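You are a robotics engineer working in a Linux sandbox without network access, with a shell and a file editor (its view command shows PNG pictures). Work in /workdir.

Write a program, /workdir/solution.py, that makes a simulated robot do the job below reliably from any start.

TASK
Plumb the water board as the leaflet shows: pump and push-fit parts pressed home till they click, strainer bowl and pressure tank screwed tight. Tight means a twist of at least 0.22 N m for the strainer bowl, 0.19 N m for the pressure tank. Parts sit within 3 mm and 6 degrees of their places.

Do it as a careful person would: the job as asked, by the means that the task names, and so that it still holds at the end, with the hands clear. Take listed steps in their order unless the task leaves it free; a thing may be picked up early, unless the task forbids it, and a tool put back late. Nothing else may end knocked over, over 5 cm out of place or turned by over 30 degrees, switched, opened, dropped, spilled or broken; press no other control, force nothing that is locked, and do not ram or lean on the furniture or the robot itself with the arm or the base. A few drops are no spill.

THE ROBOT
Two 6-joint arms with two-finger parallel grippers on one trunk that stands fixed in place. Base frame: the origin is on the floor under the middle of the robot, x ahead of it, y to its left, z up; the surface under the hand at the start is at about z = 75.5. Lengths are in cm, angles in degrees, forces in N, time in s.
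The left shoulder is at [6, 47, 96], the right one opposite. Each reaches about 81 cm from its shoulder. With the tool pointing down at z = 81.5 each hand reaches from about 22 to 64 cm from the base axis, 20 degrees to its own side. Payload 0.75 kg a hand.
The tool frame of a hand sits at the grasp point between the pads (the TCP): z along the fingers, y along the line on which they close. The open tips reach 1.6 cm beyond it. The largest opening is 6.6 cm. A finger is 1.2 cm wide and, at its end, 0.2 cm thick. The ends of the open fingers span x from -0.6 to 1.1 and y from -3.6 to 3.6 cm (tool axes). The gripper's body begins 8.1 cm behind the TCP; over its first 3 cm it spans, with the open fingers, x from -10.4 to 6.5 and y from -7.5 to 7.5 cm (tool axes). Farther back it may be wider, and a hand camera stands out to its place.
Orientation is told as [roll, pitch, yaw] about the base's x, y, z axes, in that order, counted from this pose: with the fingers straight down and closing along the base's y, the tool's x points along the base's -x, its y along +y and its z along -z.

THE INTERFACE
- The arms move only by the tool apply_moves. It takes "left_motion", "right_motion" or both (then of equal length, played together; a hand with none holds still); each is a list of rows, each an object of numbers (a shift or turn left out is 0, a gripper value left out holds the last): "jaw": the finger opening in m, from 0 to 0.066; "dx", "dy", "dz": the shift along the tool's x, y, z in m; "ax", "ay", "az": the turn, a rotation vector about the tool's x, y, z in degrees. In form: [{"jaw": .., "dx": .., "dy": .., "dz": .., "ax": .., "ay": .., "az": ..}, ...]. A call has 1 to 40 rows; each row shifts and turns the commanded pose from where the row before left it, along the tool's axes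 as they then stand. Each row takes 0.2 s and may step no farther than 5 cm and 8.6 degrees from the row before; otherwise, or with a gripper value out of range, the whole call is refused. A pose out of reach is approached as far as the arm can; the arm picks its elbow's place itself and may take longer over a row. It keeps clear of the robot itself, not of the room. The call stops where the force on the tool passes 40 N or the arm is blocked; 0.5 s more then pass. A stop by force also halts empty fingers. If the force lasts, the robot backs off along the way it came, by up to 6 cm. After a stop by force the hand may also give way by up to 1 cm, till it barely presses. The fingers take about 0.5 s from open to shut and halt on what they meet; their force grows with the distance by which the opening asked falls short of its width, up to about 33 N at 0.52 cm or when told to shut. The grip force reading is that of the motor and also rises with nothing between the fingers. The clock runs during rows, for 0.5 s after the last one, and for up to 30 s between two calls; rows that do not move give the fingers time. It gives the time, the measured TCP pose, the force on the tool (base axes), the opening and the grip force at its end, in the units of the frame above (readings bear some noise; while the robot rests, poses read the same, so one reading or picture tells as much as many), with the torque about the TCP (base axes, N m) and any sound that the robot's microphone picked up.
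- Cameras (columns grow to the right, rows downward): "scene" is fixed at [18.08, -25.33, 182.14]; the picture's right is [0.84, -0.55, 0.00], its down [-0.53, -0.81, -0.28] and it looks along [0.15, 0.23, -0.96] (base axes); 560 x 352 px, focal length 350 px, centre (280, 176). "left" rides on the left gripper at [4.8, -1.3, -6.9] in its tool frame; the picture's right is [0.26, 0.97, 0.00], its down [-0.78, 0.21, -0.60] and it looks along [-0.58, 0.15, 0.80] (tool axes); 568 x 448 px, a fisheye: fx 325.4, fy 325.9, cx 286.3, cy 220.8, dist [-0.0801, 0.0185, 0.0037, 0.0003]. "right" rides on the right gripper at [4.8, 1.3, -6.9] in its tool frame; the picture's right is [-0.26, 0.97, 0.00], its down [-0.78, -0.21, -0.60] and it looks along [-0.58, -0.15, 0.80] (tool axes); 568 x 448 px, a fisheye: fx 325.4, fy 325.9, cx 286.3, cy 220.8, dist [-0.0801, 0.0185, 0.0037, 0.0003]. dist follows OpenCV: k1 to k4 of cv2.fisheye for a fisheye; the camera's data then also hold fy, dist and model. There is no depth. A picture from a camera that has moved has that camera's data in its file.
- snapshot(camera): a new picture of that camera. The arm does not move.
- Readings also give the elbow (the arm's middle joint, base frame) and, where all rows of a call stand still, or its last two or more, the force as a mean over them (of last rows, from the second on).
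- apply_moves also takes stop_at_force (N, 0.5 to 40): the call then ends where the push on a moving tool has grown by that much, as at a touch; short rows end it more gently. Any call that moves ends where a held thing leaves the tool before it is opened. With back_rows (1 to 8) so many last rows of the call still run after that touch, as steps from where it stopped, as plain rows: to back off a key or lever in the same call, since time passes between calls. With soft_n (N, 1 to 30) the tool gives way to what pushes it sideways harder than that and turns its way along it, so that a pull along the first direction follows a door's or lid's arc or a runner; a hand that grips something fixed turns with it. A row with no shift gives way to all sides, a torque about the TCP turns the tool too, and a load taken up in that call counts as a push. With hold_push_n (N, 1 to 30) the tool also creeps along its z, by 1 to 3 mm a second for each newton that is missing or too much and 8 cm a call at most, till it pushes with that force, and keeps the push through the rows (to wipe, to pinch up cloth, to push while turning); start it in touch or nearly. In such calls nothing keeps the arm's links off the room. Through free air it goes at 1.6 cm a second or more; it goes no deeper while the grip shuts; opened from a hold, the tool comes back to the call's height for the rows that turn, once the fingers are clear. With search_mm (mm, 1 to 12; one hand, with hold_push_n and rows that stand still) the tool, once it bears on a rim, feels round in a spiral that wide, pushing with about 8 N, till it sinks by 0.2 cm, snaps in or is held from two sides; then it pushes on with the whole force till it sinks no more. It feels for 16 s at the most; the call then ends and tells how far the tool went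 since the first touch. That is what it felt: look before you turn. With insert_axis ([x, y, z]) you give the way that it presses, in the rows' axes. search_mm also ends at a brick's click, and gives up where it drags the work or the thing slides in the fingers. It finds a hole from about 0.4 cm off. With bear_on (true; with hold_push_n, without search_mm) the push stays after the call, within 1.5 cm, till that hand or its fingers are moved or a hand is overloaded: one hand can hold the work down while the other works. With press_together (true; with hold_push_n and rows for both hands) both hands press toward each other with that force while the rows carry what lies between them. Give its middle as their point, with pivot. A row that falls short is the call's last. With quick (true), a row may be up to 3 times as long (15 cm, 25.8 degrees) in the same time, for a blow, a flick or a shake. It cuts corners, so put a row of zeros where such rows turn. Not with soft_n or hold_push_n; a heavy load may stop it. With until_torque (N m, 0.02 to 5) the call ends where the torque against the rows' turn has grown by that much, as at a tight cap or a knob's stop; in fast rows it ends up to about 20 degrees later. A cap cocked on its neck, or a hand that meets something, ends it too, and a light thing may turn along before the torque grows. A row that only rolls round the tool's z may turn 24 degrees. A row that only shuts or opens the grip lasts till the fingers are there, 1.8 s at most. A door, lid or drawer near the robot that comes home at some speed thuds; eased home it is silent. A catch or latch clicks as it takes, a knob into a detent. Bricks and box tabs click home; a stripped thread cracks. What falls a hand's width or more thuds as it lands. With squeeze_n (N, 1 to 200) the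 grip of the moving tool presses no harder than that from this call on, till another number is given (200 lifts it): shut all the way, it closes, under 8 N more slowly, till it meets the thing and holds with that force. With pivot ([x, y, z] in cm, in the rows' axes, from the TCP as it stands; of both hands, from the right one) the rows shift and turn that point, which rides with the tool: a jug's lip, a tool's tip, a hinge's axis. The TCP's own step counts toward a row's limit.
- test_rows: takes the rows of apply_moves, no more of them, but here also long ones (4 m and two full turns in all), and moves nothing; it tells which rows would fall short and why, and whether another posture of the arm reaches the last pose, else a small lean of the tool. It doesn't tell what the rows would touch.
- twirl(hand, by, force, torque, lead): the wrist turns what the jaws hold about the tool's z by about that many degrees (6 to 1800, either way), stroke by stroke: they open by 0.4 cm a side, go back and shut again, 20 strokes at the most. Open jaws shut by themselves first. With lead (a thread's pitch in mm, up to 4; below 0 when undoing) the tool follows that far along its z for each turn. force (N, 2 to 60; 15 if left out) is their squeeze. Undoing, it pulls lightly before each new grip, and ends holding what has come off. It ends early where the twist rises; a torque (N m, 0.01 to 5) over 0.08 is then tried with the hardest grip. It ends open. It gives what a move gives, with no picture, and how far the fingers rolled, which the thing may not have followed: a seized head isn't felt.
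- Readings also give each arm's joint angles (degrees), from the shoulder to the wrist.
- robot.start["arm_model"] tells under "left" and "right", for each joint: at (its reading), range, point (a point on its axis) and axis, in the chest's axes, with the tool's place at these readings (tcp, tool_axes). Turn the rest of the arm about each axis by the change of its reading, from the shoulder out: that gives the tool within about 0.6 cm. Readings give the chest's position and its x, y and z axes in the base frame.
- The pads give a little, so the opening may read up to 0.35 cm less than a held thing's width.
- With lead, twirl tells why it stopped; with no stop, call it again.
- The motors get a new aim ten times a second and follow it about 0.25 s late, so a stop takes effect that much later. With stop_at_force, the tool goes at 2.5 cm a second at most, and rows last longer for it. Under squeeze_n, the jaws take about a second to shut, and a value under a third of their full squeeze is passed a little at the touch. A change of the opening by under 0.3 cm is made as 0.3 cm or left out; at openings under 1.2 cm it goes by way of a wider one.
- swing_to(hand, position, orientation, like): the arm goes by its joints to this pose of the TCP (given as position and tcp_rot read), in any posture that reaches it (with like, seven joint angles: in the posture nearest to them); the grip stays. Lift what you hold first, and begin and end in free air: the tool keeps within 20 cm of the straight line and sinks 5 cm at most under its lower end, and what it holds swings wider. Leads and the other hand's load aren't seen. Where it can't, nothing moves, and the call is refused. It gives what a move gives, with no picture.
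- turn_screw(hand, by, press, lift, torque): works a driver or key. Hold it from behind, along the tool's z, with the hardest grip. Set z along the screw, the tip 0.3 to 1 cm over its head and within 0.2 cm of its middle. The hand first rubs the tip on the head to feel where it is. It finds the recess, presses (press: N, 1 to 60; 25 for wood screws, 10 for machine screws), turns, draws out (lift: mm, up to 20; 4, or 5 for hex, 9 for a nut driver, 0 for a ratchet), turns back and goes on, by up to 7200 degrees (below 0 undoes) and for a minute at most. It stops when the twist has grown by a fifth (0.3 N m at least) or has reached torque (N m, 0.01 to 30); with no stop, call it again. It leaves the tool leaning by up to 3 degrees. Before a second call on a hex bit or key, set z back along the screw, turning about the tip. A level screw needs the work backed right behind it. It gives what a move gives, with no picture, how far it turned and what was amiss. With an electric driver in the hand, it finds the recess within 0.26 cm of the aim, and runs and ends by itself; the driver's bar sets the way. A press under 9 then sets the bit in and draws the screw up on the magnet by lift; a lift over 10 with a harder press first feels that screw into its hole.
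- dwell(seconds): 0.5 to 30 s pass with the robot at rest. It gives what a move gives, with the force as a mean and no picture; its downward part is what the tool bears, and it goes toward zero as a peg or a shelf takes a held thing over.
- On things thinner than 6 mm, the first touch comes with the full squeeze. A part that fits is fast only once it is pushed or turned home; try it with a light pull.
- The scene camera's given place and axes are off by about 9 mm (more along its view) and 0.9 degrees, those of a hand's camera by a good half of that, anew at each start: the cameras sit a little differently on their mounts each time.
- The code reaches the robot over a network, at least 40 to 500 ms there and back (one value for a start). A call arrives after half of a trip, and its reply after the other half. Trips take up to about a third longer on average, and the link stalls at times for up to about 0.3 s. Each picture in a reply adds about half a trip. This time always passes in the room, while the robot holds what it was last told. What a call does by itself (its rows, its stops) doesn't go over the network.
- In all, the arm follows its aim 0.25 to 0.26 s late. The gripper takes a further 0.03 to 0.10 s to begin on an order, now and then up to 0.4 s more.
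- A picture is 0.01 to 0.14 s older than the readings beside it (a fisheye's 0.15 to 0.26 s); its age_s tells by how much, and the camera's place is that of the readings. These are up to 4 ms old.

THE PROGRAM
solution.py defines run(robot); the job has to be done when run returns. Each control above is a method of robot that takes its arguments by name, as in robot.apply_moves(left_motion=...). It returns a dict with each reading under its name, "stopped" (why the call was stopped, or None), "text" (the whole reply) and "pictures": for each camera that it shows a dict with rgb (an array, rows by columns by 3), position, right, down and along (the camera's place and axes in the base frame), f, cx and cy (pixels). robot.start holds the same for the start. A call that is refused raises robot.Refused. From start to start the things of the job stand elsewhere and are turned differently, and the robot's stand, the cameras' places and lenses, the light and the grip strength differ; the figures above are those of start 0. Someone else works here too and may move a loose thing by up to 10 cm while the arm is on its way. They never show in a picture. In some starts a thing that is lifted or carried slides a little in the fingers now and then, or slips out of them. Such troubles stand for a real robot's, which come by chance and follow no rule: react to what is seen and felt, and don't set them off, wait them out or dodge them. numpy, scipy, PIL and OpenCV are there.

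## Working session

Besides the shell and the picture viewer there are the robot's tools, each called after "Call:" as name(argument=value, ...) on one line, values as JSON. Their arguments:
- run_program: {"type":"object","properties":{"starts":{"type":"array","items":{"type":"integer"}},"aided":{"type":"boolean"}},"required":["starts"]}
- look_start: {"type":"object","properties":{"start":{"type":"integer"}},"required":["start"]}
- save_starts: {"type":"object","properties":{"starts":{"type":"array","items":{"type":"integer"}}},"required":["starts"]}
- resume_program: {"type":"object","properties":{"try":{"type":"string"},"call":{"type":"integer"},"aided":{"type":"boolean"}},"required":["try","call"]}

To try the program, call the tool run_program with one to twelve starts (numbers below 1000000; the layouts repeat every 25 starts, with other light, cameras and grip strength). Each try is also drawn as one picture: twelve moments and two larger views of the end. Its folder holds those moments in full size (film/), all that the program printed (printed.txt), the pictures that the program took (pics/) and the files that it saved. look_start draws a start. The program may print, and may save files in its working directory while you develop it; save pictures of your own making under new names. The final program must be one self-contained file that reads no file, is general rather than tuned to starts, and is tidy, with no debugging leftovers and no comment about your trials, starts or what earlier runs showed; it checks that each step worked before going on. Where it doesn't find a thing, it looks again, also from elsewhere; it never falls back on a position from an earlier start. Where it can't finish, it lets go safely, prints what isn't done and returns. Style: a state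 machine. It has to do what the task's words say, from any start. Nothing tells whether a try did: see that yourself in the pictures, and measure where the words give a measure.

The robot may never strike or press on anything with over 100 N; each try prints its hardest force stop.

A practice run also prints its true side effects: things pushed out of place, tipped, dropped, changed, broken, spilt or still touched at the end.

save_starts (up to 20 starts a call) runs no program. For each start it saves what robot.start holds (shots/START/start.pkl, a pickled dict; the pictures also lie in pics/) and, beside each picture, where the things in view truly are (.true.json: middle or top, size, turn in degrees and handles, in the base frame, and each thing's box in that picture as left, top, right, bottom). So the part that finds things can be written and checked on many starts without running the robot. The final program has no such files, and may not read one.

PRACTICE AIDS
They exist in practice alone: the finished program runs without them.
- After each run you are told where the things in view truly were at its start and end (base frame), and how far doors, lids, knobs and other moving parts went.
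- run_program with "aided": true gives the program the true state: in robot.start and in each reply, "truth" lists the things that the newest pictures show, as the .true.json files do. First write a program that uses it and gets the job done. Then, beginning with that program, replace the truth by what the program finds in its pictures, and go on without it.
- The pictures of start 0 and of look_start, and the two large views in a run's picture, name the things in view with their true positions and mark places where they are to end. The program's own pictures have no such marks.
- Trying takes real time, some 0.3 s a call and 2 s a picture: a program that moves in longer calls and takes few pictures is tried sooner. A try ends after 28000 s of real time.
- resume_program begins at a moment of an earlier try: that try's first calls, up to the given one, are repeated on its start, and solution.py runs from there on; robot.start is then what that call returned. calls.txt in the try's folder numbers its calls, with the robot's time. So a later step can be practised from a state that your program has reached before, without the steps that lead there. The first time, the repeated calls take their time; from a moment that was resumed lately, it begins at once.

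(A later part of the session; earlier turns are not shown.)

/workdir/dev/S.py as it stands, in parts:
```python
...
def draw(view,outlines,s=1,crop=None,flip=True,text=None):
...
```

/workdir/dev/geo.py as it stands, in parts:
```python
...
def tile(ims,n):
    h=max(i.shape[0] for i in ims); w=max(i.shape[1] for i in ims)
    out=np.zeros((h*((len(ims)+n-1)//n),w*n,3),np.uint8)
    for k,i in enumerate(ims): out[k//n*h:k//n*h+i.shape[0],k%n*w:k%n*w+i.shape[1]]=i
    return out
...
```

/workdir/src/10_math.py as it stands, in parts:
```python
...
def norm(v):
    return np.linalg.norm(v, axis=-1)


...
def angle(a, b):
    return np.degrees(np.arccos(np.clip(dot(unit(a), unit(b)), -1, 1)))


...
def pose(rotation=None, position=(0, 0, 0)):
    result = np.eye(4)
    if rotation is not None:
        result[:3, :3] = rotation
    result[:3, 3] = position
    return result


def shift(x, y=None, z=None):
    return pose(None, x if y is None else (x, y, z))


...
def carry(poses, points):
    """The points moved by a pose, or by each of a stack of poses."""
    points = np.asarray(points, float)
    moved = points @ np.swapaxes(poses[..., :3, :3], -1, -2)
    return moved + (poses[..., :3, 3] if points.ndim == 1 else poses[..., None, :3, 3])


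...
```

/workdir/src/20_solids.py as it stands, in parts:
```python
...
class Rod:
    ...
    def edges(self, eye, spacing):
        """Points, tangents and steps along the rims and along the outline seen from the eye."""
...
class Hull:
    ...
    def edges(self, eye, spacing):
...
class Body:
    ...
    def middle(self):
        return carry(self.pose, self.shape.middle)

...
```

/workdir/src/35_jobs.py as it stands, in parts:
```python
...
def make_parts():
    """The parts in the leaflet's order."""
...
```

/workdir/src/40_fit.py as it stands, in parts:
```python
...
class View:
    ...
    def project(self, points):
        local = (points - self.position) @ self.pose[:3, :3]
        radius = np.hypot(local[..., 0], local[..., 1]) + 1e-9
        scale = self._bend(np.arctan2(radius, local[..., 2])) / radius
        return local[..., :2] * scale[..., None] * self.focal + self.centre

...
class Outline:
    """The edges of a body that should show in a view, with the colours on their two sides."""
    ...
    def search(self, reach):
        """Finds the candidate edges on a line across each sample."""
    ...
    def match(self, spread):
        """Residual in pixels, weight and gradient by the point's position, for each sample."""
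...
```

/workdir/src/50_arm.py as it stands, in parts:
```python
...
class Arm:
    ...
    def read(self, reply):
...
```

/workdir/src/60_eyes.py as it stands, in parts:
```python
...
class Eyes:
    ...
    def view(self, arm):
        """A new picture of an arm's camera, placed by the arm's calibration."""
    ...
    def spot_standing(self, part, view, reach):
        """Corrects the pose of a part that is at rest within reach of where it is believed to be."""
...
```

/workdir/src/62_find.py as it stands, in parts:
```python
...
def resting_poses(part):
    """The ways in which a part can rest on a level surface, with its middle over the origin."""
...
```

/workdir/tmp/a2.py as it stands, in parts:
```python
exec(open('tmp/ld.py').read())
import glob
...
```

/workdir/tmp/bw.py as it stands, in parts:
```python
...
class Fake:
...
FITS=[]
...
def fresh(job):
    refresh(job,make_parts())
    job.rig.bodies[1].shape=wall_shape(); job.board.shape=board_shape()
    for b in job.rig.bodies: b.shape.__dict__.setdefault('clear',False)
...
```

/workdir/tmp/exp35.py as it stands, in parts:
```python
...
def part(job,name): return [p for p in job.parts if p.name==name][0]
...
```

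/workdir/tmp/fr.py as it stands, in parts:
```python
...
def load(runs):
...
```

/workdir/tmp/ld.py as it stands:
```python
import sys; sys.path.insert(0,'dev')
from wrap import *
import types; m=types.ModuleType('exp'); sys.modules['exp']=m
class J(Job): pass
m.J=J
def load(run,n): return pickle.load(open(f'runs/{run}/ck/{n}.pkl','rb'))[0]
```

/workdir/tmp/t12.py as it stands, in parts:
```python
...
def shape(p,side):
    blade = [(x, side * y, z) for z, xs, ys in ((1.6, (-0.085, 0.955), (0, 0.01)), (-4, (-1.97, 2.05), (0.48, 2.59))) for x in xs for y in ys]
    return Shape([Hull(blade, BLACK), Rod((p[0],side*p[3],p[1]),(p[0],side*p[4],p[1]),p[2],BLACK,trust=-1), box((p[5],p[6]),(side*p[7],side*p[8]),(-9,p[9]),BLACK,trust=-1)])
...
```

View /workdir/tmp/a.png

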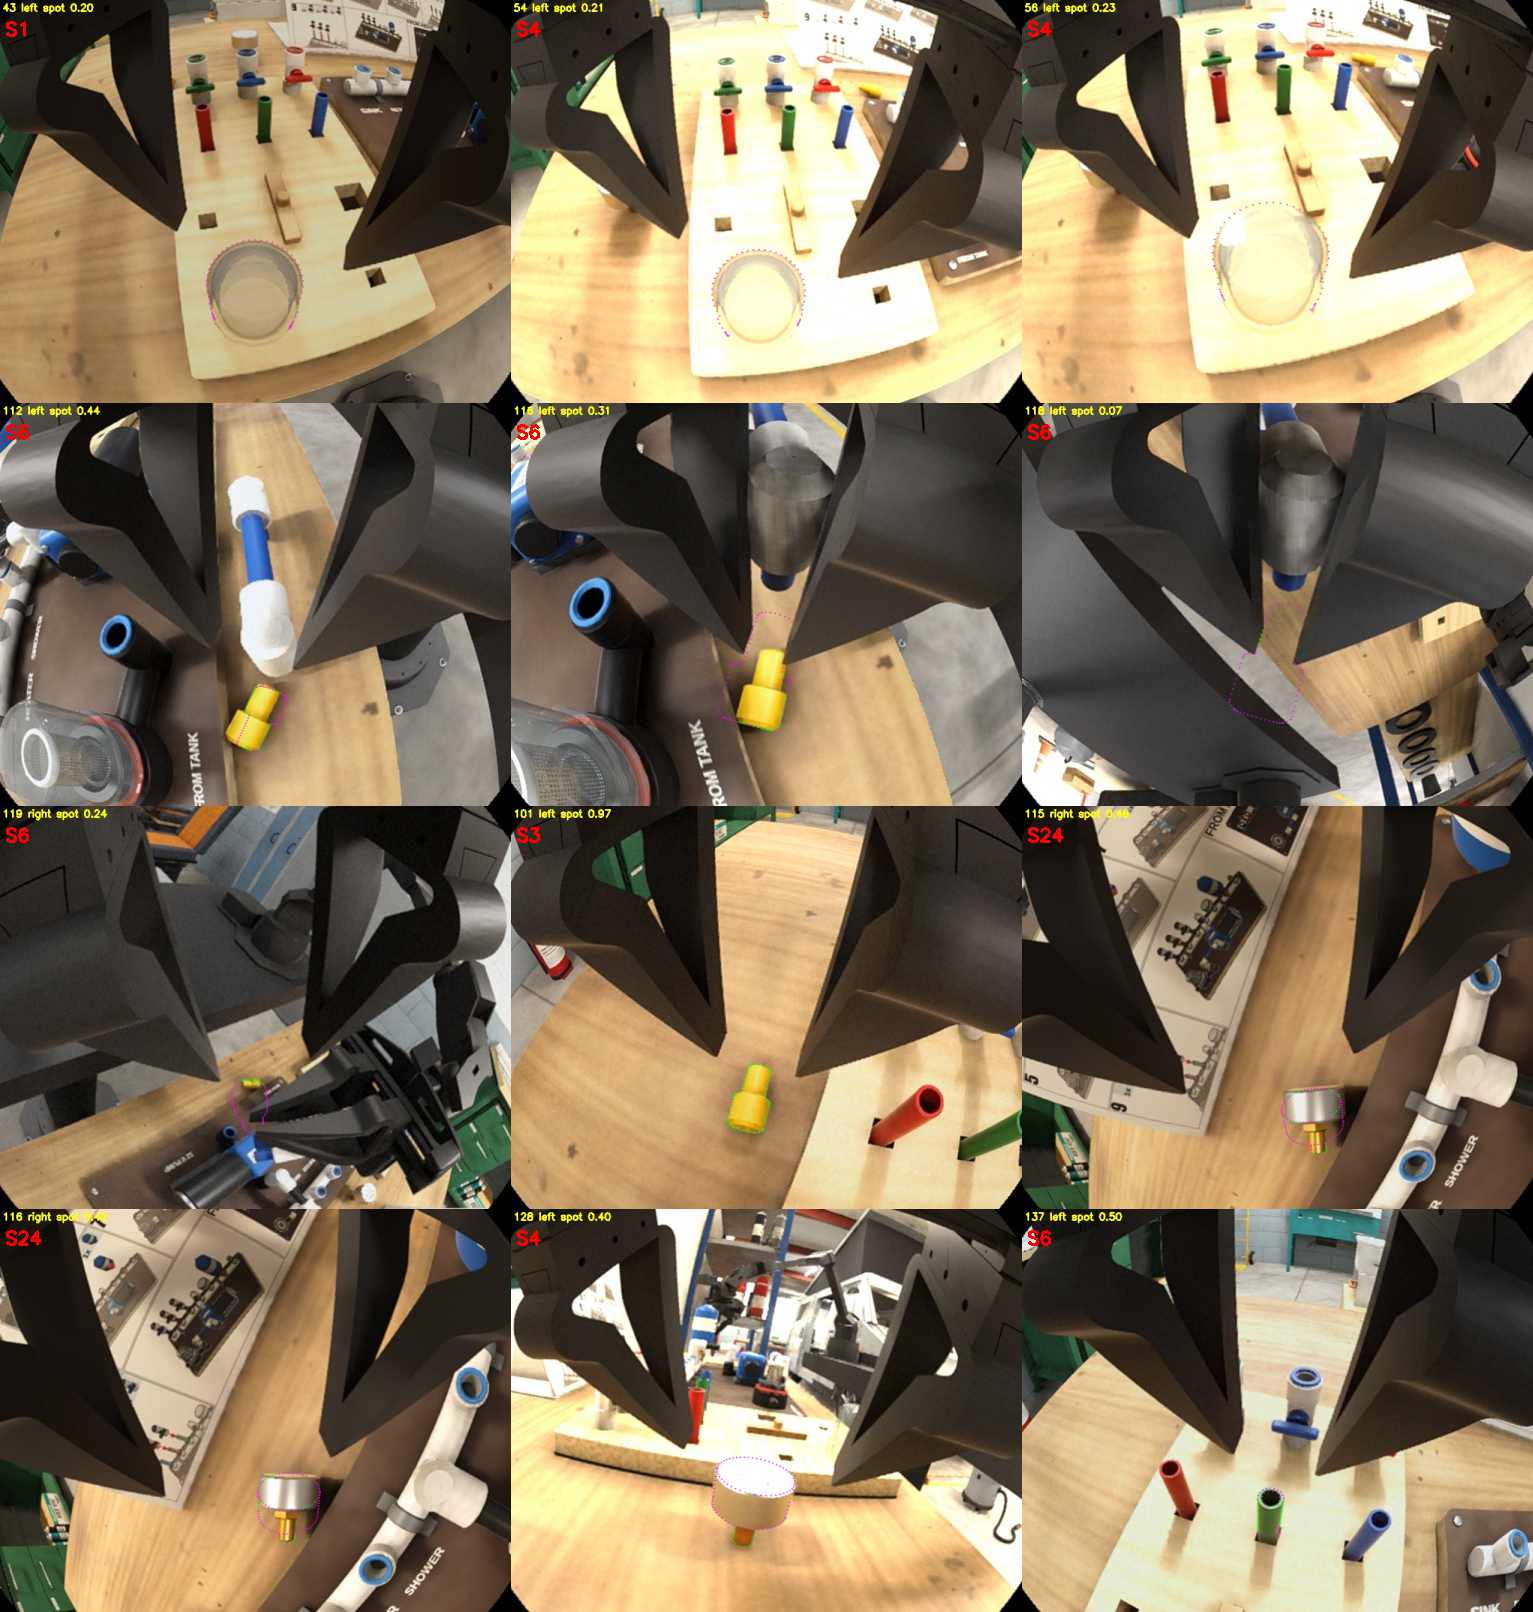

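```bash
cd /workdir; grep -n "VEIL" src/*.py | head; grep -n -A9 "def bowl_shape\|def gauge_shape" src/30_parts.py; grep -n -A32 "^def resting_poses" src/62_find.py; cat > tmp/sh.py <<'E'
import glob,re,sys,collections,numpy as np
D=collections.defaultdict(list)
for d in sorted(glob.glob('runs/03[6-9]_start*')+glob.glob('runs/04*_start*')):
    st=None;k=0
    for l in open(d+'/log.txt'):
        m=re.match(r' *(\d+) == (\w+) (.*?) t=',l)
        if m: st=m[2]; part=m[3].split()[-1]; k=0
        m=re.match(r' *(\d+) spot share=(\S+) n=(\d+).*err=\[(.*)\]',l)
        if m and st in('pick','inspect'):
            e=np.linalg.norm(np.array(m[4].split(),float)); n=int(m[3]); D[part,st].append((float(m[2])*n/(n+5),e))
for k in sorted(D):
    a=np.array(D[k]); g=a[a[:,1]<1.3,0]; b=a[a[:,1]>=1.3,0]
    print(k,len(g),'good low',np.sort(g)[:5].round(2),'med',np.median(g).round(2),'bad',np.sort(b)[::-1][:6].round(2))
E
python3 tmp/sh.py
```

```text
src/30_parts.py:7:CLEAR, VEIL, MESH, RUBBER, STEEL = (180, 162, 125), (141, 137, 125), (125, 100, 72), (222, 80, 50), (170, 158, 138)
src/40_fit.py:111:            veiled = tone((np.exp(behind @ np.linalg.inv(TONE_AXES)) - 14 + VEIL) / 2)
116:def gauge_shape():
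117-    return Shape([upright(0, 0, 0, 1.9, 0.58, BRASS, rims=(1, 0), trust=2), upright(0, 0, 1.9, 2.65, 0.88, BRASS, trust=0.1),
118-                  upright(0, 0, 2.65, 4.7, 2.1, STEEL, rims=(1, 0), trust=0.2),
119-                  upright(0, 0, 4.6, 4.71, 2.06, (235, 228, 215), rims=(0, 1))], 0.25)
120-
121-
122-def stop_shape():
123-    return Shape([upright(0, 0, 0, 1.73, 0.59, YELLOW, rims=(1, 0)), upright(0, 0, 1.73, 3.15, 0.9, YELLOW),
124-                  upright(0, 0, 3.15, 3.3, 0.9, YELLOW, end_radius=0.72, rims=(0, 1))], 0.15)
125-
--
138:def bowl_shape():
139-    return Shape([upright(0, 0, 0, 1.6, 2.56, CLEAR), upright(0, 0, 1.6, 4.3, 2.35, CLEAR),
140-                  upright(0, 0, 4.3, 4.8, 2.35, CLEAR, end_radius=1.9, rims=(0, 1))], clear=True)
141-
142-
143-def riser_shape(colour):
144-    return Shape([upright(0, 0, 0, 6.2, 0.59, colour),
145-                  upright(0, 0, 6.1, 6.21, 0.42, tuple(0.27 * c for c in colour), rims=(0, 1))], 0.2)
146-
147-
6:def resting_poses(part):
7-    """The ways in which a part can rest on a level surface, with its middle over the origin."""
8-    points, tilts = part.shape.edges(part.shape.middle + 1000 * Y)[0] - part.shape.middle, np.arange(-2, 183, 2)
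9-    poses = []
10-    for spin in np.arange(0, 360 / part.folds, 90) if part.folds else [0]:
11-        turns = turn(Y, tilts) @ turn(Z, spin)
12-        heights = -carry(turns, points)[..., 2].min(1)
13-        for k in range(1, len(tilts) - 1):
14-            stable = heights[k] <= heights[max(k - 5, 0):k + 6].min()
15-            if stable and (spin == 0 or 0 < tilts[k] < 180) and not (part.two_ended and tilts[k] > 170):
16-                poses.append((heights[k], shift(0, 0, heights[k]) @ turns[k] @ shift(-part.shape.middle)))
17-    lowest = min(height for height, _ in poses)
18-    return [rest for k, (height, rest) in enumerate(poses) if k == 0 or height < 1.5 * lowest]
19-
20-
21-def swatches(body, count=40):
22-    """Points spread just under a body's upper surface, and their colours."""
23-    spots = np.c_[grid(*2 * [np.linspace(-1, 1, 41) * body.shape.reach]), np.zeros(41 * 41)]
24-    found = []
25-    for way in [Z] + [unit(Z + side) for side in (X, Y, -X, -Y)]:
26-        eye = body.middle + 100 * way
27-        rays = unit(carry(frame(way, X + Y, body.middle), spots) - eye)
28-        depth, colour, _, index = cast([body], eye, rays)
29-        found.append(np.c_[eye + rays[index == 0] * (depth[index == 0, None] + 0.3), colour[index == 0]])
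30-    found = np.vstack(found)
31-    return np.hsplit(found[np.random.default_rng(0).choice(len(found), count)], 2)
32-
33-
34-def alike(tones, wanted, paler=1.0, richer=1.0):
35-    """How much each tone is like the wanted one, or a paler or richer shade of it, from 0 to 1."""
36-    hues, hue = tones[..., 1:], wanted[..., 1:]
37-    miss = hues - hue * np.clip(dot(hues, hue) / (dot(hue, hue) + 1e-6), paler, richer)[..., None]
38-    spread = 0.14 + 0.15 * norm(hue - tone(WOOD)[1:])
('bowl', 'inspect') 18 good low [0.23 0.31 0.34 0.35 0.38] med 0.43 bad []
('bowl', 'pick') 43 good low [0.11 0.13 0.13 0.13 0.16] med 0.42 bad [0.27 0.27 0.24 0.2  0.12 0.11]
('gauge', 'inspect') 19 good low [0.49 0.6  0.64 0.65 0.67] med 0.75 bad []
('gauge', 'pick') 40 good low [0.34 0.34 0.4  0.45 0.61] med 0.75 bad [0.86 0.86 0.42 0.38 0.16]
('link', 'inspect') 56 good low [0.14 0.2  0.33 0.34 0.34] med 0.63 bad [0.12 0.1 ]
('link', 'pick') 52 good low [0.41 0.45 0.46 0.5  0.52] med 0.8 bad [0.38 0.38 0.37]
('pump', 'inspect') 34 good low [0.31 0.35 0.36 0.37 0.44] med 0.54 bad []
('pump', 'pick') 36 good low [0.51 0.52 0.54 0.54 0.55] med 0.61 bad [0.]
('ring', 'inspect') 31 good low [0.   0.05 0.07 0.07 0.33] med 0.86 bad []
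('ring', 'pick') 46 good low [0.44 0.55 0.87 0.87 0.87] med 0.9 bad []
('riser', 'inspect') 35 good low [0.38 0.39 0.4  0.41 0.44] med 0.66 bad []
('riser', 'pick') 117 good low [0.15 0.37 0.39 0.39 0.39] med 0.68 bad []
('screen', 'inspect') 26 good low [0.43 0.45 0.51 0.52 0.59] med 0.69 bad [0.44]
('screen', 'pick') 50 good low [0.53 0.57 0.58 0.68 0.76] med 0.88 bad [0.62 0.62 0.01]
('stop', 'inspect') 20 good low [0.24 0.26 0.29 0.58 0.62] med 0.67 bad [0.37 0.25 0.24 0.   0.   0.  ]
('stop', 'pick') 33 good low [0.22 0.35 0.61 0.65 0.69] med 0.78 bad [0.86 0.   0.  ]
('tank', 'inspect') 30 good low [0.06 0.07 0.09 0.1  0.1 ] med 0.29 bad []
('tank', 'pick') 38 good low [0.35 0.37 0.4  0.41 0.44] med 0.72 bad [0.02]
('valve', 'inspect') 38 good low [0.45 0.49 0.5  0.53 0.53] med 0.63 bad []
('valve', 'pick') 96 good low [0.5  0.5  0.51 0.51 0.53] med 0.67 bad []
```

```bash
cd /workdir; cat > tmp/bw2.py <<'E'
import glob,re,sys,cv2,numpy as np
sys.path.insert(0,'dev'); from geo import tile
ims=[]
for d in sorted(glob.glob('runs/040_start*'),key=lambda d:int(d.split('start')[-1])):
    st=None; got=0
    for l in open(d+'/log.txt'):
        m=re.match(r' *(\d+) == (\w+) (.*?) t=',l)
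        if m: st=m[2]; part=m[3]
        m=re.match(r' *(\d+) spot share=(\S+) n=(\d+).*pic=(\d+)',l)
        if m and st=='pick' and part=='bowl' and got<2:
            got+=1; im=cv2.imread(f'{d}/fits/{int(m[4]):03d}.jpg').astype(int)
            k=(abs(im-(255,0,255)).sum(-1)<150)|(abs(im-(0,255,0)).sum(-1)<130); ys,xs=np.nonzero(k[30:]); 
            cx,cy=int(np.median(xs)),int(np.median(ys))+70; cx=np.clip(cx,135,852-135); cy=np.clip(cy,135,672-135)
            x=im[cy-135:cy+135,cx-135:cx+135].astype(np.uint8).copy(); x=cv2.resize(x,(250,250)); cv2.putText(x,f"{d.split('start')[-1]} {m[2]}",(3,16),0,.55,(0,0,255),2); ims.append(x)
cv2.imwrite('tmp/a.png',tile(ims,6))
E
python3 tmp/bw2.py
```

```text
numpy/_core/fromnumeric.py:3860: RuntimeWarning: Mean of empty slice.
  return _methods._mean(a, axis=axis, dtype=dtype,
numpy/_core/_methods.py:144: RuntimeWarning: invalid value encountered in scalar divide
  ret = ret.dtype.type(ret / rcount)
Traceback (most recent call last):
  File "/workdir/tmp/bw2.py", line 13, in <module>
    cx,cy=int(np.median(xs)),int(np.median(ys))+70; cx=np.clip(cx,135,852-135); cy=np.clip(cy,135,672-135)
          ~~~^^^^^^^^^^^^^^^
ValueError: cannot convert float NaN to integer
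```

View /workdir/tmp/a.png

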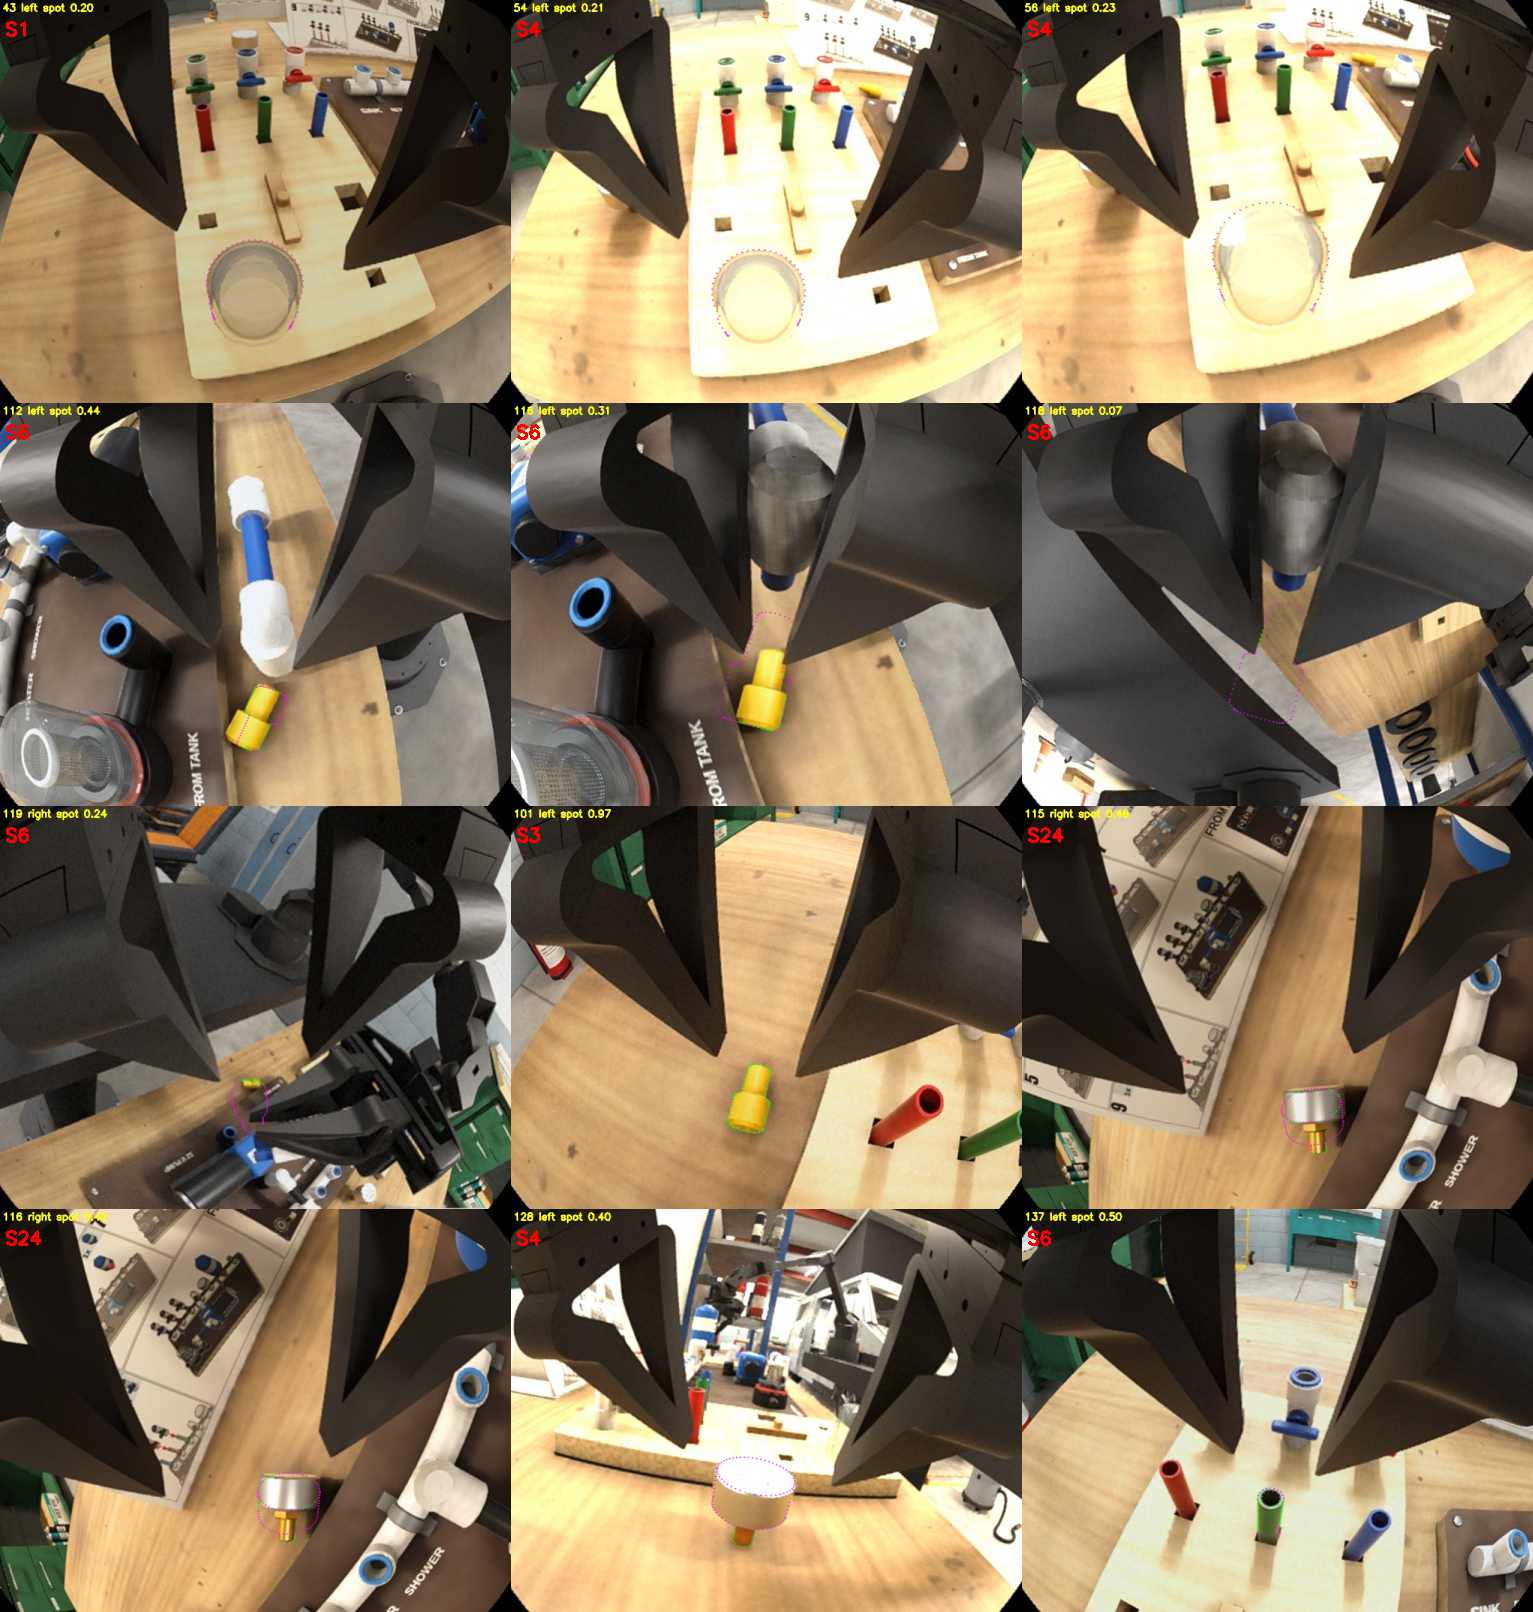

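```bash
cd /workdir; cat tmp/bw.py; ls runs/040_start1/pics | head -8; ls runs/040_start1/pics | wc -l; grep -n -B1 -A12 "def edges" src/20_solids.py | sed -n 1,75p; grep -n -A22 "^def cast" src/20_solids.py
```

```text
from ld import *
import glob,re
import wrap as W
class Fake:
    truth=None; n=0
    def __init__(s,d): s.d=d; s.q=[]
    def snapshot(s,camera):
        f=s.q.pop(0); assert camera in f,(camera,f)
        c=json.load(open(f[:-3]+'json')); c['rgb']=cv2.imread(f)[...,::-1].copy()
        return {'pictures':{camera:c}}
FITS=[]
def tr(*w,**k):
    if w[0]=='spot': FITS.append(k['fit'])
S.trace=tr
def fresh(job):
    refresh(job,make_parts())
    job.rig.bodies[1].shape=wall_shape(); job.board.shape=board_shape()
    for b in job.rig.bodies: b.shape.__dict__.setdefault('clear',False)
ims=[]
if __name__=='__main__':
  for s in (12,13,15,16):
    d=f'runs/038_start{s}'; L=open(d+'/log.txt').read()
    n=int(re.search(r'(\d+) == inspect bowl',L)[1]); job=load(d[5:],n); fresh(job); arm=job.arm; p=job.part
    pics=sorted(glob.glob(d+'/pics/*.png'),key=lambda f:int(os.path.basename(f).split('_')[0]))
    num=lambda f:int(os.path.basename(f).split('_')[0])
    F=job.rig.robot=Fake(d); off=[num(f) for f in pics]
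    k=[i for i,f in enumerate(pics) if num(f)>=n-1000]
    g0=arm.grip.copy()
    # find the first picture after the lift
    first=int(re.search(r'== inspect bowl.*\n *(\d+) spot',L)[1])
    idx=len(re.findall(r'^ *\d+ (?:anchor)',L[:0]))
    calls=[l for l in open(d+'/calls.txt') if 'snapshot' in l]
    j=[int(l.split()[0].strip(':.')) for l in calls].index(first-1000)
    F.q=pics[len(pics)-len(calls)+j:]
    job.eyes.spot_held(arm,[job.eyes.view(arm)],arm.tool,0.6)
    def rep(tag):
        f=FITS[-1]; vs=list(dict.fromkeys(o.view for o in f.outlines))
        print(s,tag,'shares',[round(f.support(view=v)[0],2) for v in vs],'grip change',offset(inverse(g0),inverse(arm.grip@inverse(arm.bias))))
        return [draw(v,f.outlines,2,crop=(v.project(p.middle),110)) for v in vs]
    arm.bias=np.eye(4); ims+=rep('lift')
    job.measure(.8); rep('align'); job.measure(.4); ims+=rep('dip')
  cv2.imwrite('tmp/a.png',tile(ims,3)[...,::-1].copy()[:,:])
000_left.json
000_left.png
000_right.json
000_right.png
000_scene.json
000_scene.png
001_right.json
001_right.png
624
18-
19:    def edges(self, eye, spacing):
20-        """Points, tangents and steps along the rims and along the outline seen from the eye."""
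21-        u, v = across(self.axis)
22-        found = []
23-        for radius, height, wanted in zip(self.radii, (0, self.length), self.rims):
24-            if wanted:
25-                count = int(np.clip(round(6.28 * radius / spacing / 4) * 4, 12, 64))
26-                t = np.linspace(0, 2 * np.pi, count, endpoint=False)[:, None]
27-                found.append((self.a + height * self.axis + radius * (np.cos(t) * u + np.sin(t) * v),
28-                              np.cos(t) * v - np.sin(t) * u, 6.28 * radius / count))
29-        count = int(min(round(self.length / spacing), 60))
30-        if count:
31-            e, slope = eye - self.a, (self.radii[1] - self.radii[0]) / self.length
--
64-
65:    def edges(self, eye, spacing):
66-        found = []
67-        for i, j in self.lines:
68-            line = self.corners[j] - self.corners[i]
69-            count = int(min(round(norm(line) / spacing), 40))
70-            if count:
71-                found.append((self.corners[i] + (np.arange(count)[:, None] + 0.5) / count * line,
72-                              np.tile(unit(line), (count, 1)), norm(line) / count))
73-        return found
74-
75-    def distance(self, points):
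76-        return (points @ self.faces[:, :3].T + self.faces[:, 3]).max(-1)
77-
--
104-
105:    def edges(self, eye):
106-        """Points, tangents, steps and trust of all edges that a fit may use."""
107-        found = [(p, t, np.full(len(p), step), np.full(len(p), s.trust))
108-                 for s in self.solids if s.trust > 0 for p, t, step in s.edges(eye, self.spacing)]
109-        return [np.concatenate(column) for column in zip(*found)]
110-
111-    def distance(self, points, within):
112-        """Distance of each point from the shape; exact only where it is under within."""
113-        result = np.array(np.broadcast_to(within, len(points)), float)
114-        for solid in self.solids:
115-            near = np.flatnonzero(norm(points - solid.middle) - solid.reach < result)
116-            if len(near):
117-                result[near] = np.minimum(result[near], solid.distance(points[near]))
189:def cast(bodies, eye, rays):
190-    """Depth, colour, trust and index of the body that each ray meets first."""
191-    depth, colour = np.full(len(rays), np.inf), np.tile(np.array(WOOD, float), (len(rays), 1))
192-    trust, index = np.ones(len(rays)), np.full(len(rays), -1)
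193-    for i, body in enumerate(bodies):
194-        towards = body.middle - eye
195-        near = np.flatnonzero(towards @ towards - (rays @ towards) ** 2 < body.shape.reach ** 2)
196-        if len(near):
197-            d, c, t = body.shape.cast(carry(inverse(body.pose), eye), rays[near] @ body.pose[:3, :3])
198-            nearer = d < depth[near]
199-            hit = near[nearer]
200-            depth[hit], colour[hit], trust[hit], index[hit] = d[nearer], c[nearer], t[nearer], i
201-    return depth, colour, trust, index
```

```bash
cd /workdir; cat > tmp/tk.py <<'E'
import sys; sys.path.insert(0,'tmp')
from bw import *
def pics_of(d):
    pics=sorted(glob.glob(d+'/pics/*.png'),key=lambda f:int(os.path.basename(f).split('_')[0]))
    calls=[int(l.split()[0].strip(':.')) for l in open(d+'/calls.txt') if 'snapshot' in l]
    return dict(zip(calls[::-1],pics[::-1]))
def picks(d,name):
    """yields (ck number, side, [(call, truth error text)])"""
    L=open(d+'/log.txt').read(); off=1000 if int(L.split()[0])>=1000 else 0
    for m in re.finditer(r'(\d+) == pick ([^\n]*?) t=(.*?)\n *\d+ ==',L,re.S):
        if name in m[2] and (t:=re.search(r'take (\w+)',m[3])):
            yield int(m[1]),t[1],[(int(c)-off,e) for c,e in re.findall(r'(\d+) spot .*?err=(\[.*?\]|-)',m[3])]
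def replay(d,n,side,calls,P):
    job=load(d[5:],n); fresh(job); arm=getattr(job.rig,side); F=job.rig.robot=Fake(d); out=[]
    arm.width=OPEN if job.part.name in('bowl','pump','tank') else 3
    for (c,e),reach in zip(calls,(1.4,.5)):
        F.q=[P[c]]; v=job.eyes.view(arm); sh=job.eyes.spot_standing(job.part,v,reach); out.append((sh,v,FITS[-1],job.part.pose.copy()))
    return job,out
if __name__=='__main__':
  name=sys.argv[1]; ims=[]; res=[]
  for d in sorted(glob.glob(f'runs/{sys.argv[2]}_start*'),key=lambda d:int(d.split('start')[-1])):
    P=pics_of(d)
    for n,side,calls in list(picks(d,name))[:int(sys.argv[3]) if len(sys.argv)>3 else 1]:
        job,out=replay(d,n,side,calls,P); print(d.split('start')[-1],n,[(round(o[0],2),o[3][:3,3].round(2).tolist()) for o in out])
        for sh,v,f,_ in out:
            im=draw(v,f.outlines,1.4,crop=(v.project(job.part.middle),88),text=f"{d.split('start')[-1]} {sh:.2f}"); ims.append(im)
  cv2.imwrite('tmp/a.png',tile(ims,6)[...,::-1].copy())
E
python3 tmp/tk.py bowl 040
```

```text
0 172 [(np.float64(0.36), [30.56, 36.44, 76.28]), (np.float64(0.31), [30.67, 36.4, 76.24])]
1 154 [(np.float64(0.13), [38.46, 35.84, 76.21])]
2 150 [(np.float64(0.51), [42.32, 30.16, 76.27]), (np.float64(0.52), [42.42, 30.15, 76.18])]
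3 154 [(np.float64(0.45), [35.53, 21.98, 76.09]), (np.float64(0.4), [35.84, 21.74, 76.19])]
4 181 [(np.float64(0.14), [35.32, 36.07, 76.19])]
5 313 [(np.float64(0.51), [36.4, 23.25, 76.12]), (np.float64(0.44), [36.45, 23.24, 76.22])]
6 142 [(np.float64(0.36), [37.16, 47.55, 76.09]), (np.float64(0.61), [37.0, 47.54, 75.82])]
7 147 [(np.float64(0.8), [42.54, 49.68, 75.89]), (np.float64(0.71), [42.63, 49.61, 75.86])]
8 160 [(np.float64(0.41), [32.26, 36.01, 76.21]), (np.float64(0.46), [32.23, 36.01, 76.27])]
9 188 [(np.float64(0.68), [36.53, 36.72, 76.11]), (np.float64(0.52), [36.8, 36.71, 76.24])]
11 154 [(np.float64(0.57), [40.79, 36.35, 76.26]), (np.float64(0.29), [41.06, 36.25, 76.13])]
24 157 [(np.float64(0.43), [36.64, 19.86, 76.28]), (np.float64(0.43), [36.74, 19.8, 76.19])]
```

View /workdir/tmp/a.png

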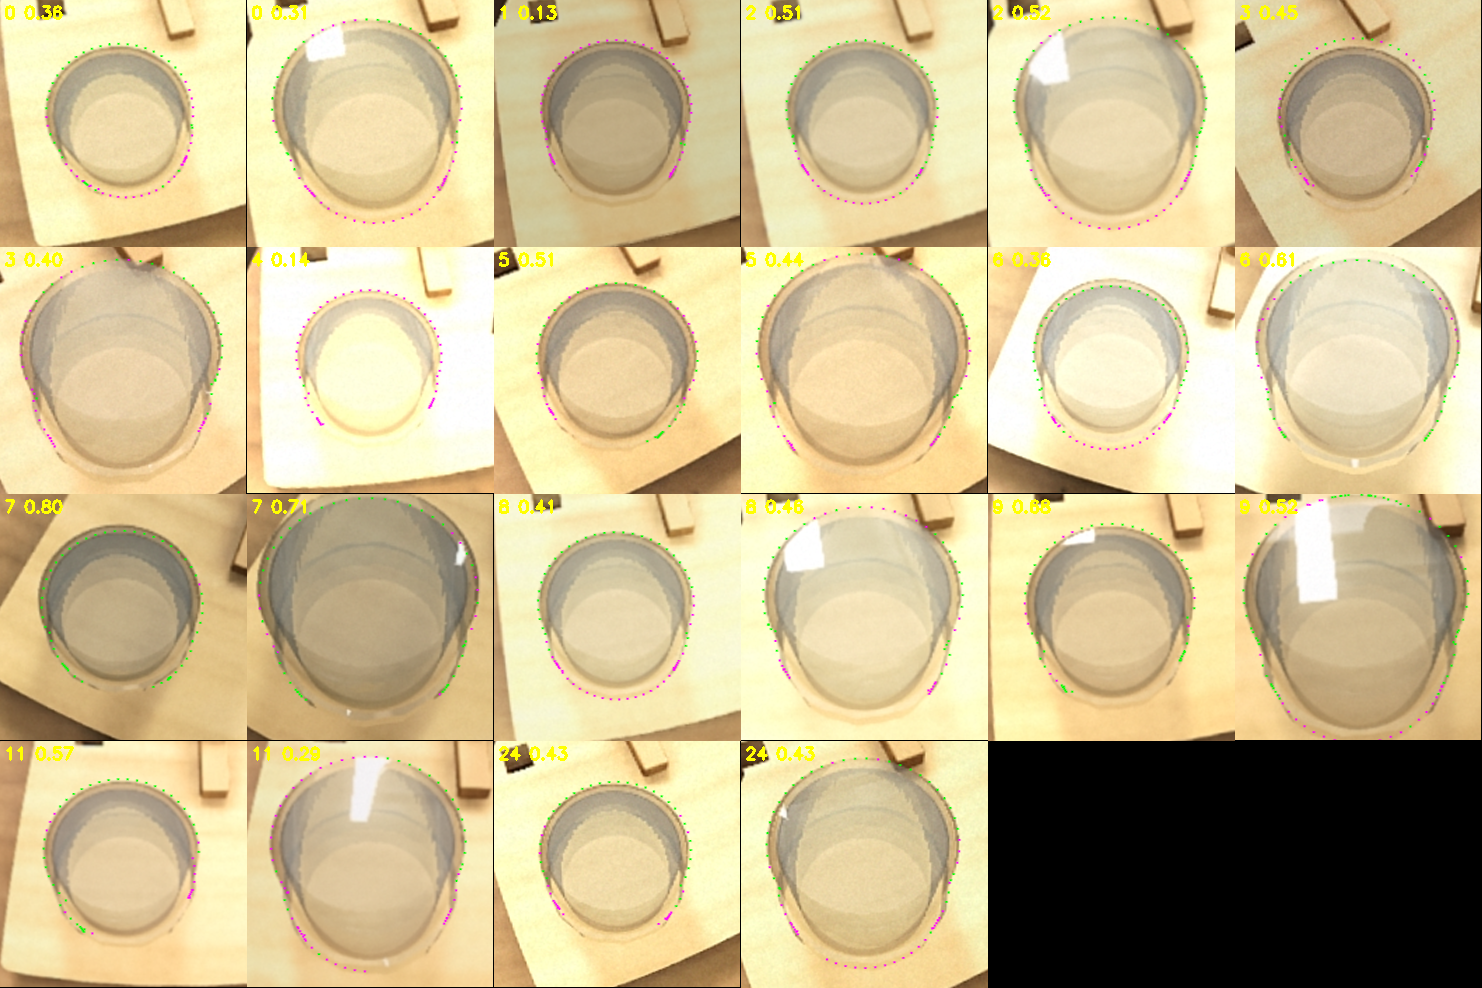

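```bash
cd /workdir; cat > tmp/tk2.py <<'E'
import sys; sys.path.insert(0,'tmp')
from tk import *
cases=[]
for d in sorted(glob.glob(f'runs/040_start*'),key=lambda d:int(d.split('start')[-1])):
    P=pics_of(d)
    for n,side,calls in list(picks(d,'bowl'))[:2 if d.endswith('t4') else 1]:
        job,out=replay(d,n,side,calls,P); p0=load(d[5:],n).part.pose
        for (sh,v,f,p),reach in zip(out,(1.4,.5)): cases.append((d.split('start')[-1],job,v,reach,p0)); p0=p
old=Outline.likeness
def variant(k):
    def lk(self,before,after):
        s=old(self,before,after)
        if not self.body.shape.clear or k==0: return s
        behind=np.where(self.own[0,:,None],after,before); inside=np.where(self.own[0,:,None],before,after)
        dim=behind[...,0]-inside[...,0]
        hue=norm(behind[...,1:]-inside[...,1:])
        t=np.clip(dim/k[0],0,1)*np.clip((k[1]-dim)/.2,0,1)*(behind[...,0]>4.7)*np.exp(-.5*(hue/k[2])**2)
        return np.maximum(s,k[3]*t)
    return lk
for k in (0,(.12,.6,.25,.8),(.08,.6,.3,.7),(.12,.6,.25,.5)):
    Outline.likeness=variant(k); pos=[];neg=[];zs=[]
    for s,job,v,reach,p0 in cases:
        job.part.pose=p0; pos.append(job.eyes.spot_standing(job.part,v,reach)); zs.append(job.part.pose[2,3])
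        if reach>1:
          for d in ((5,0,0),(0,-5.5,0)):
            job.part.pose=shift(*d)@p0; neg.append(job.eyes.spot_standing(job.part,v,reach))
    print(k,'pos',np.sort(pos)[:8].round(2),np.median(pos).round(2),'neg',np.sort(neg)[::-1][:6].round(2),np.median(neg).round(2),'z',np.std(zs).round(2))
E
python3 tmp/tk2.py
```

```text
0 pos [0.13 0.14 0.17 0.29 0.31 0.36 0.36 0.4 ] 0.43 neg [0.23 0.22 0.22 0.21 0.18 0.18] 0.12 z 0.13
(0.12, 0.6, 0.25, 0.8) pos [0.29 0.3  0.33 0.38 0.47 0.52 0.56 0.6 ] 0.66 neg [0.31 0.28 0.27 0.25 0.24 0.23] 0.19 z 0.16
(0.08, 0.6, 0.3, 0.7) pos [0.31 0.39 0.39 0.52 0.53 0.57 0.58 0.59] 0.65 neg [0.29 0.27 0.24 0.24 0.24 0.24] 0.2 z 0.16
(0.12, 0.6, 0.25, 0.5) pos [0.19 0.21 0.31 0.36 0.38 0.47 0.47 0.47] 0.52 neg [0.24 0.24 0.24 0.23 0.22 0.2 ] 0.16 z 0.16
```

```bash
cd /workdir; cat > tmp/rp.py <<'E'
exec(open('tmp/ld.py').read())
import glob,collections
C=collections.defaultdict(collections.Counter)
for s in range(25):
    seen={}
    for f in glob.glob(f'shots/{s}/pics/*.true.json'):
        j=json.load(open(f)); j=j if isinstance(j,list) else j.get('things',j)
        for t in j: seen[t['name'],tuple(t['centre'])]=t
    for (n,_),t in seen.items():
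        if 'tilt' in t: C[n.split('-handled ')[-1]][round(t['tilt']/3)*3]+=1
for n in C: print(n,dict(C[n]))
for p in make_parts()[:10]+make_parts()[-1:]:
    print(p.name,[(round(angle(r[:3,2],Z)),round(carry(r,p.shape.middle)[2],2)) for r in resting_poses(p)],p.shape.middle.round(2),p.shape.edges(p.shape.middle+1000*Y)[0].mean(0).round(2))
E
python3 tmp/rp.py 2>&1 | sed 's/np.float64//g'; sed -n 40,202p src/62_find.py
```

```text
sealing ring {0: 25}
strainer screen {0: 25}
water pump {0: 25}
strainer bowl {0: 25}
long link pipe {0: 17, 90: 8}
short link pipe {0: 13, 90: 11, 3: 1}
pressure tank {90: 17, 0: 5, 99: 1, 96: 2}
pressure gauge {0: 24, 90: 1}
blanking stop {90: 25}
riser pipe {0: 74}
stop valve {0: 75}
parts board {0: 24}
trim glue can {0: 1}
pump [(0, (3.33)), (180, (3.08)), (178, (3.04))] [0.   0.14 3.33] [0.   1.56 3.11]
ring [(0, (0.2))] [0.  0.  0.2] [-0.   0.   0.2]
screen [(0, (2.03)), (90, (1.2))] [0.   0.   2.03] [-0.    0.    2.28]
bowl [(0, (2.67)), (94, (2.48)), (132, (2.83)), (180, (2.12))] [0.   0.   2.67] [-0.    0.    2.34]
short link [(0, (2.91)), (90, (1.03))] [0.   0.   2.91] [-0.    0.    3.19]
long link [(0, (2.91)), (90, (1.03))] [0.   0.   2.91] [-0.    0.    3.21]
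tank [(0, (6.69)), (90, (2.79))] [0.   0.   6.69] [0.  0.  6.6]
stop [(0, (2.04)), (90, (0.9)), (180, (1.25))] [0.   0.   2.04] [-0.    0.    2.05]
gauge [(0, (2.8)), (60, (1.9)), (180, (1.91))] [0.  0.  2.8] [-0.    0.    2.81]
green riser [(0, (4.63)), (90, (0.59))] [0.   0.   4.63] [-0.    0.    3.47]
blue valve [(0, (4.06)), (116, (0.7))] [-0.98 -0.    4.16] [-0.53  0.    4.  ]


class Survey:
    """A set of views, searched for things that aren't among the known bodies."""

    def __init__(self, views, known):
        self.views, self.known, self.volumes = views, known, {}

    def evidence(self):
        """For each view: its tones, how unexplained they are, the cells that it sees and their pixels."""
        centres, evidence = CORNER + CELL * np.indices(CELLS).reshape(3, -1).T, []
        for view in self.views:
            columns, rows = view.size // 3
            pixels = grid(np.arange(rows), np.arange(columns))[:, ::-1] * 3 + 1
            rays = view.rays(pixels)
            depth, colour, trust, index = cast([*self.known, *view.hand], view.position, rays)
            tones = tone(cv2.resize(view.rgb[:3 * rows, :3 * columns], (columns, rows), interpolation=cv2.INTER_AREA))
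            tones, level = tones.reshape(-1, 3), (view.on_level(pixels, TABLE) - CORNER) / CELL
            wood = (index < 0) & ((level > 0) & (level < CELLS))[:, :2].all(1) & (norm(tones - tone(WOOD)) < 0.7)
            if wood.sum() > 100:
                tones = tones - np.median(tones[wood], 0) + tone(WOOD)
            at = view.project(centres)
            cells = np.flatnonzero(view.shows(at))
            at = (at[cells] // 3).astype(np.int32) @ np.array([1, columns], np.int32)
            free = norm(centres[cells] - view.position) < depth[at] + 0.5
            evidence.append((tones, 1 - alike(tones, tone(colour)), cells[free].astype(np.int32), at[free]))
        return evidence

    def volume(self, colour):
        """For each cell, how well the views agree that something new of this colour stands out there."""
        if colour not in self.volumes:
            total, count = np.zeros(np.prod(CELLS), np.float32), np.full(np.prod(CELLS), 0.5, np.float32)
            for tones, new, cells, at in self.evidence:
                total[cells] += (alike(tones, tone(colour), 0.7, 1.5) * new)[at]
                count[cells] += 1
            agreed = (total / count).reshape(CELLS)
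            self.volumes[colour] = (agreed - cv2.blur(agreed, (25, 25))).ravel()
        return self.volumes[colour]

    def guesses(self, part, count):
        """The poses at rest at which the part's colours agree best with the views."""
        places = np.indices(CELLS[:2]).reshape(2, -1).T
        places = places[(np.abs(CORNER[:2] + CELL * places - self.known[0].position[:2] - (7, 0)) < (27, 60)).all(1)]
        spots = np.c_[CORNER[:2] + CELL * places, np.full(len(places), TABLE + 0.5)]
        levels = np.full(len(places), TABLE)
        for body in self.known:
            if body.name in ('board', 'rack', 'holder'):
                levels[body.distance(spots, 1.0) < 0] = body.position[2]
        strides = np.array([CELLS[1] * CELLS[2], CELLS[2], 1])
        starts = places @ strides[:2] + np.round((levels - TABLE) / CELL).astype(int)
        chosen = []
        for rest in resting_poses(part):
            points, colours = swatches(Body('guess', part.shape, rest))
            low = points[:, 2] < 7
            volumes = [self.volume(tuple(colour)) for colour in colours[low]]
            weights = np.minimum(norm(tone(colours[low]) - tone(WOOD)), 1) ** 2
            found, yaws = [], np.arange(0, 360, 15) if part.folds or abs(rest[2, 2]) < 0.99 else [0]
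            for yaw in yaws:
                jumps = np.maximum(np.round((carry(turn(Z, yaw), points[low]) - 0.2 * Z) / CELL), (-99, -99, 0)).astype(int)
                scores = np.average([volume.take(starts + jump, mode='clip')
                                     for volume, jump in zip(volumes, jumps @ strides)], 0, weights)
                for _ in range(3 if len(yaws) > 1 else 20):
                    best = scores.argmax()
                    found.append((scores[best], shift(*spots[best, :2], levels[best]) @ turn(Z, yaw) @ rest))
                    scores[norm(spots - spots[best]) < 2] = -1
            chosen += [item for item in sorted(found, key=lambda item: -item[0])[:24] if self.is_free(part, item[1])]
        best = max([score for score, _ in chosen], default=0)
        judged = [self.glance(part, guess, score / best) for score, guess in chosen if score > 0.25 * best]
        chosen = []
        for _, guess in sorted(judged, key=lambda item: -item[0]):
            if len(chosen) < count and all(unlikeness(part, guess, other) > 0.3 * part.shape.reach for other in chosen):
                chosen.append(guess)
        return chosen

    def is_free(self, part, guess):
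        marks = carry(guess, part.shape.marks)
        return all(np.mean(body.distance(marks, 0.0) < -0.4) < 0.1 for body in self.known)

    def glance(self, part, guess, colours):
        """A quick rating of a guess by its edges, and the guess shifted to where they agree best."""
        part.pose = guess
        poses = translations(grid(steps(0.6, 0.2), steps(0.6, 0.2), [0])) @ guess
        scores = sum((best_pose(view, part, [], poses, 2.5, 50) for view in self.showing(part)[:3]), np.zeros(len(poses)))
        return scores.max() / 3 + 0.2 * colours, poses[scores.argmax()]

    def showing(self, body):
        """The views that show the body past the fingers, the nearest first."""
        marks, shown = carry(body.pose, body.shape.marks[:12]), []
        for view in sorted(self.views, key=lambda view: norm(view.position - body.middle)):
            inside = view.shows(view.project(marks))
            if len(shown) < 8 and inside.mean() > 0.3:
                clear = cast(view.hand, view.position, unit(marks - view.position))[0] > norm(marks - view.position)
                shown += [view] * bool((inside & clear).mean() > 0.4)
        return shown

    def nearest(self, body, count):
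        """The views that show most of the body's edges."""
        return sorted(self.showing(body), key=lambda view: -Outline(view, body, self.known).weights.sum())[:count]

    def check(self, body, guess, doubt):
        """Fits the body from the guess on; tells the share of its edges that were found."""
        body.pose = guess
        views = [copy.copy(view) for view in self.nearest(body, 4)]
        fit = Fit(views, [body], {body: doubt} | dict.fromkeys(views, CAMERA), self.known, spreads=(8, 4, 2.5, 1.5))
        share, count = fit.support()
        return share * count / (count + 5), body.pose

    def find_stand(self, stand, around):
        """Searches the neighbourhood of a pose for one of the big things that stay on the table."""
        stand.pose = around
        poses = np.concatenate([translations(grid(steps(12, 0.8), steps(12, 0.8), [0])) @ around @ turn(Z, yaw)
                                for yaw in steps(20, 4)])
        scores, found = sum(best_pose(view, stand, self.known, poses, 6, 100) for view in self.nearest(stand, 3)), []
        for _ in range(3):
            guess = poses[np.argmax(scores)]
            scores = scores * (norm(poses[:, :3, 3] - guess[:3, 3]) > 2)
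            found.append(self.check(stand, guess, stiffness((0.05, 0.05, 4), (1, 1, 0.05))))
        share, stand.pose = max(found, key=lambda item: item[0])
        return share

    def find_at_home(self, part, home):
        """Tells whether the part is where its stand keeps it."""
        share, _ = self.check(part, home, stiffness((0.3, 0.3, 10), 0.3))
        part.pose, part.leans = levelled(part, home), False
        return share > part.faint

    def find_part(self, part):
        """Tries the part wherever its colours show; tells the share of its edges at the best place."""
        found = [(*self.check(part, guess, stiffness((5, 5, 12), (0.8, 0.8, 0.3))), guess) for guess in self.guesses(part, 4)]
        share, leaning, guess = max(found, key=lambda item: item[0], default=(0, None, None))
        if leaning is None:
            part.pose = None
            return 0
        upright = swing(carry(leaning, part.shape.middle), leaning[:3, :3] @ guess[2, :3], Z) @ leaning
        part.leans = self.check(part, upright, stiffness((0.2, 0.2, 12), (0.8, 0.8, 0.3)))[0] < share - 0.06
        part.pose = leaning if part.leans else levelled(part, guess)
        return share


def levelled(part, rest):
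    """The part's pose, brought to the height that it has when it rests on its support."""
    return shift(0, 0, carry(rest, part.shape.middle)[2] - part.middle[2]) @ part.pose


def unlikeness(part, a, b):
    """How far the part's ends lie apart between two poses, apart from turns that don't show."""
    ends = part.shape.middle + part.shape.reach * np.array([Z, -Z, X * (part.folds == 1), Y * (part.folds == 1)])
    gap = norm(carry(a, ends) - carry(b, ends)).max()
    return max(gap, part.shape.reach * norm(np.cross(a[:3, 1], b[:3, 1]))) if part.folds == 2 else gap


def homes(part, rack, holder):
    """The poses in which the two stands keep a part."""
    colour = part.name.split()[0]
    places = {'ring': (rack, -4.5, 0.5, 0.8, 0), 'bowl': (rack, -11.5, 4, 0, 0), 'tank': (holder, 4, -4, -1, 0),
              'long link': (holder, -6, 0, -1.7, 0), 'short link': (holder, 3.25, 4.5, -1.7, 90),
              f'{colour} riser': (rack, 3.5, {'blue': -5.2, 'red': 5.2}.get(colour, 0), -1.8, 0),
              f'{colour} valve': (rack, 11.5, {'red': -5.2, 'green': 5.2}.get(colour, 0), 0, 0)}
    if part.name not in places:
        return []
    stand, x, y, z, yaw = places[part.name]
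    return [stand.pose @ shift(x, y, z) @ turn(Z, yaw)]
```

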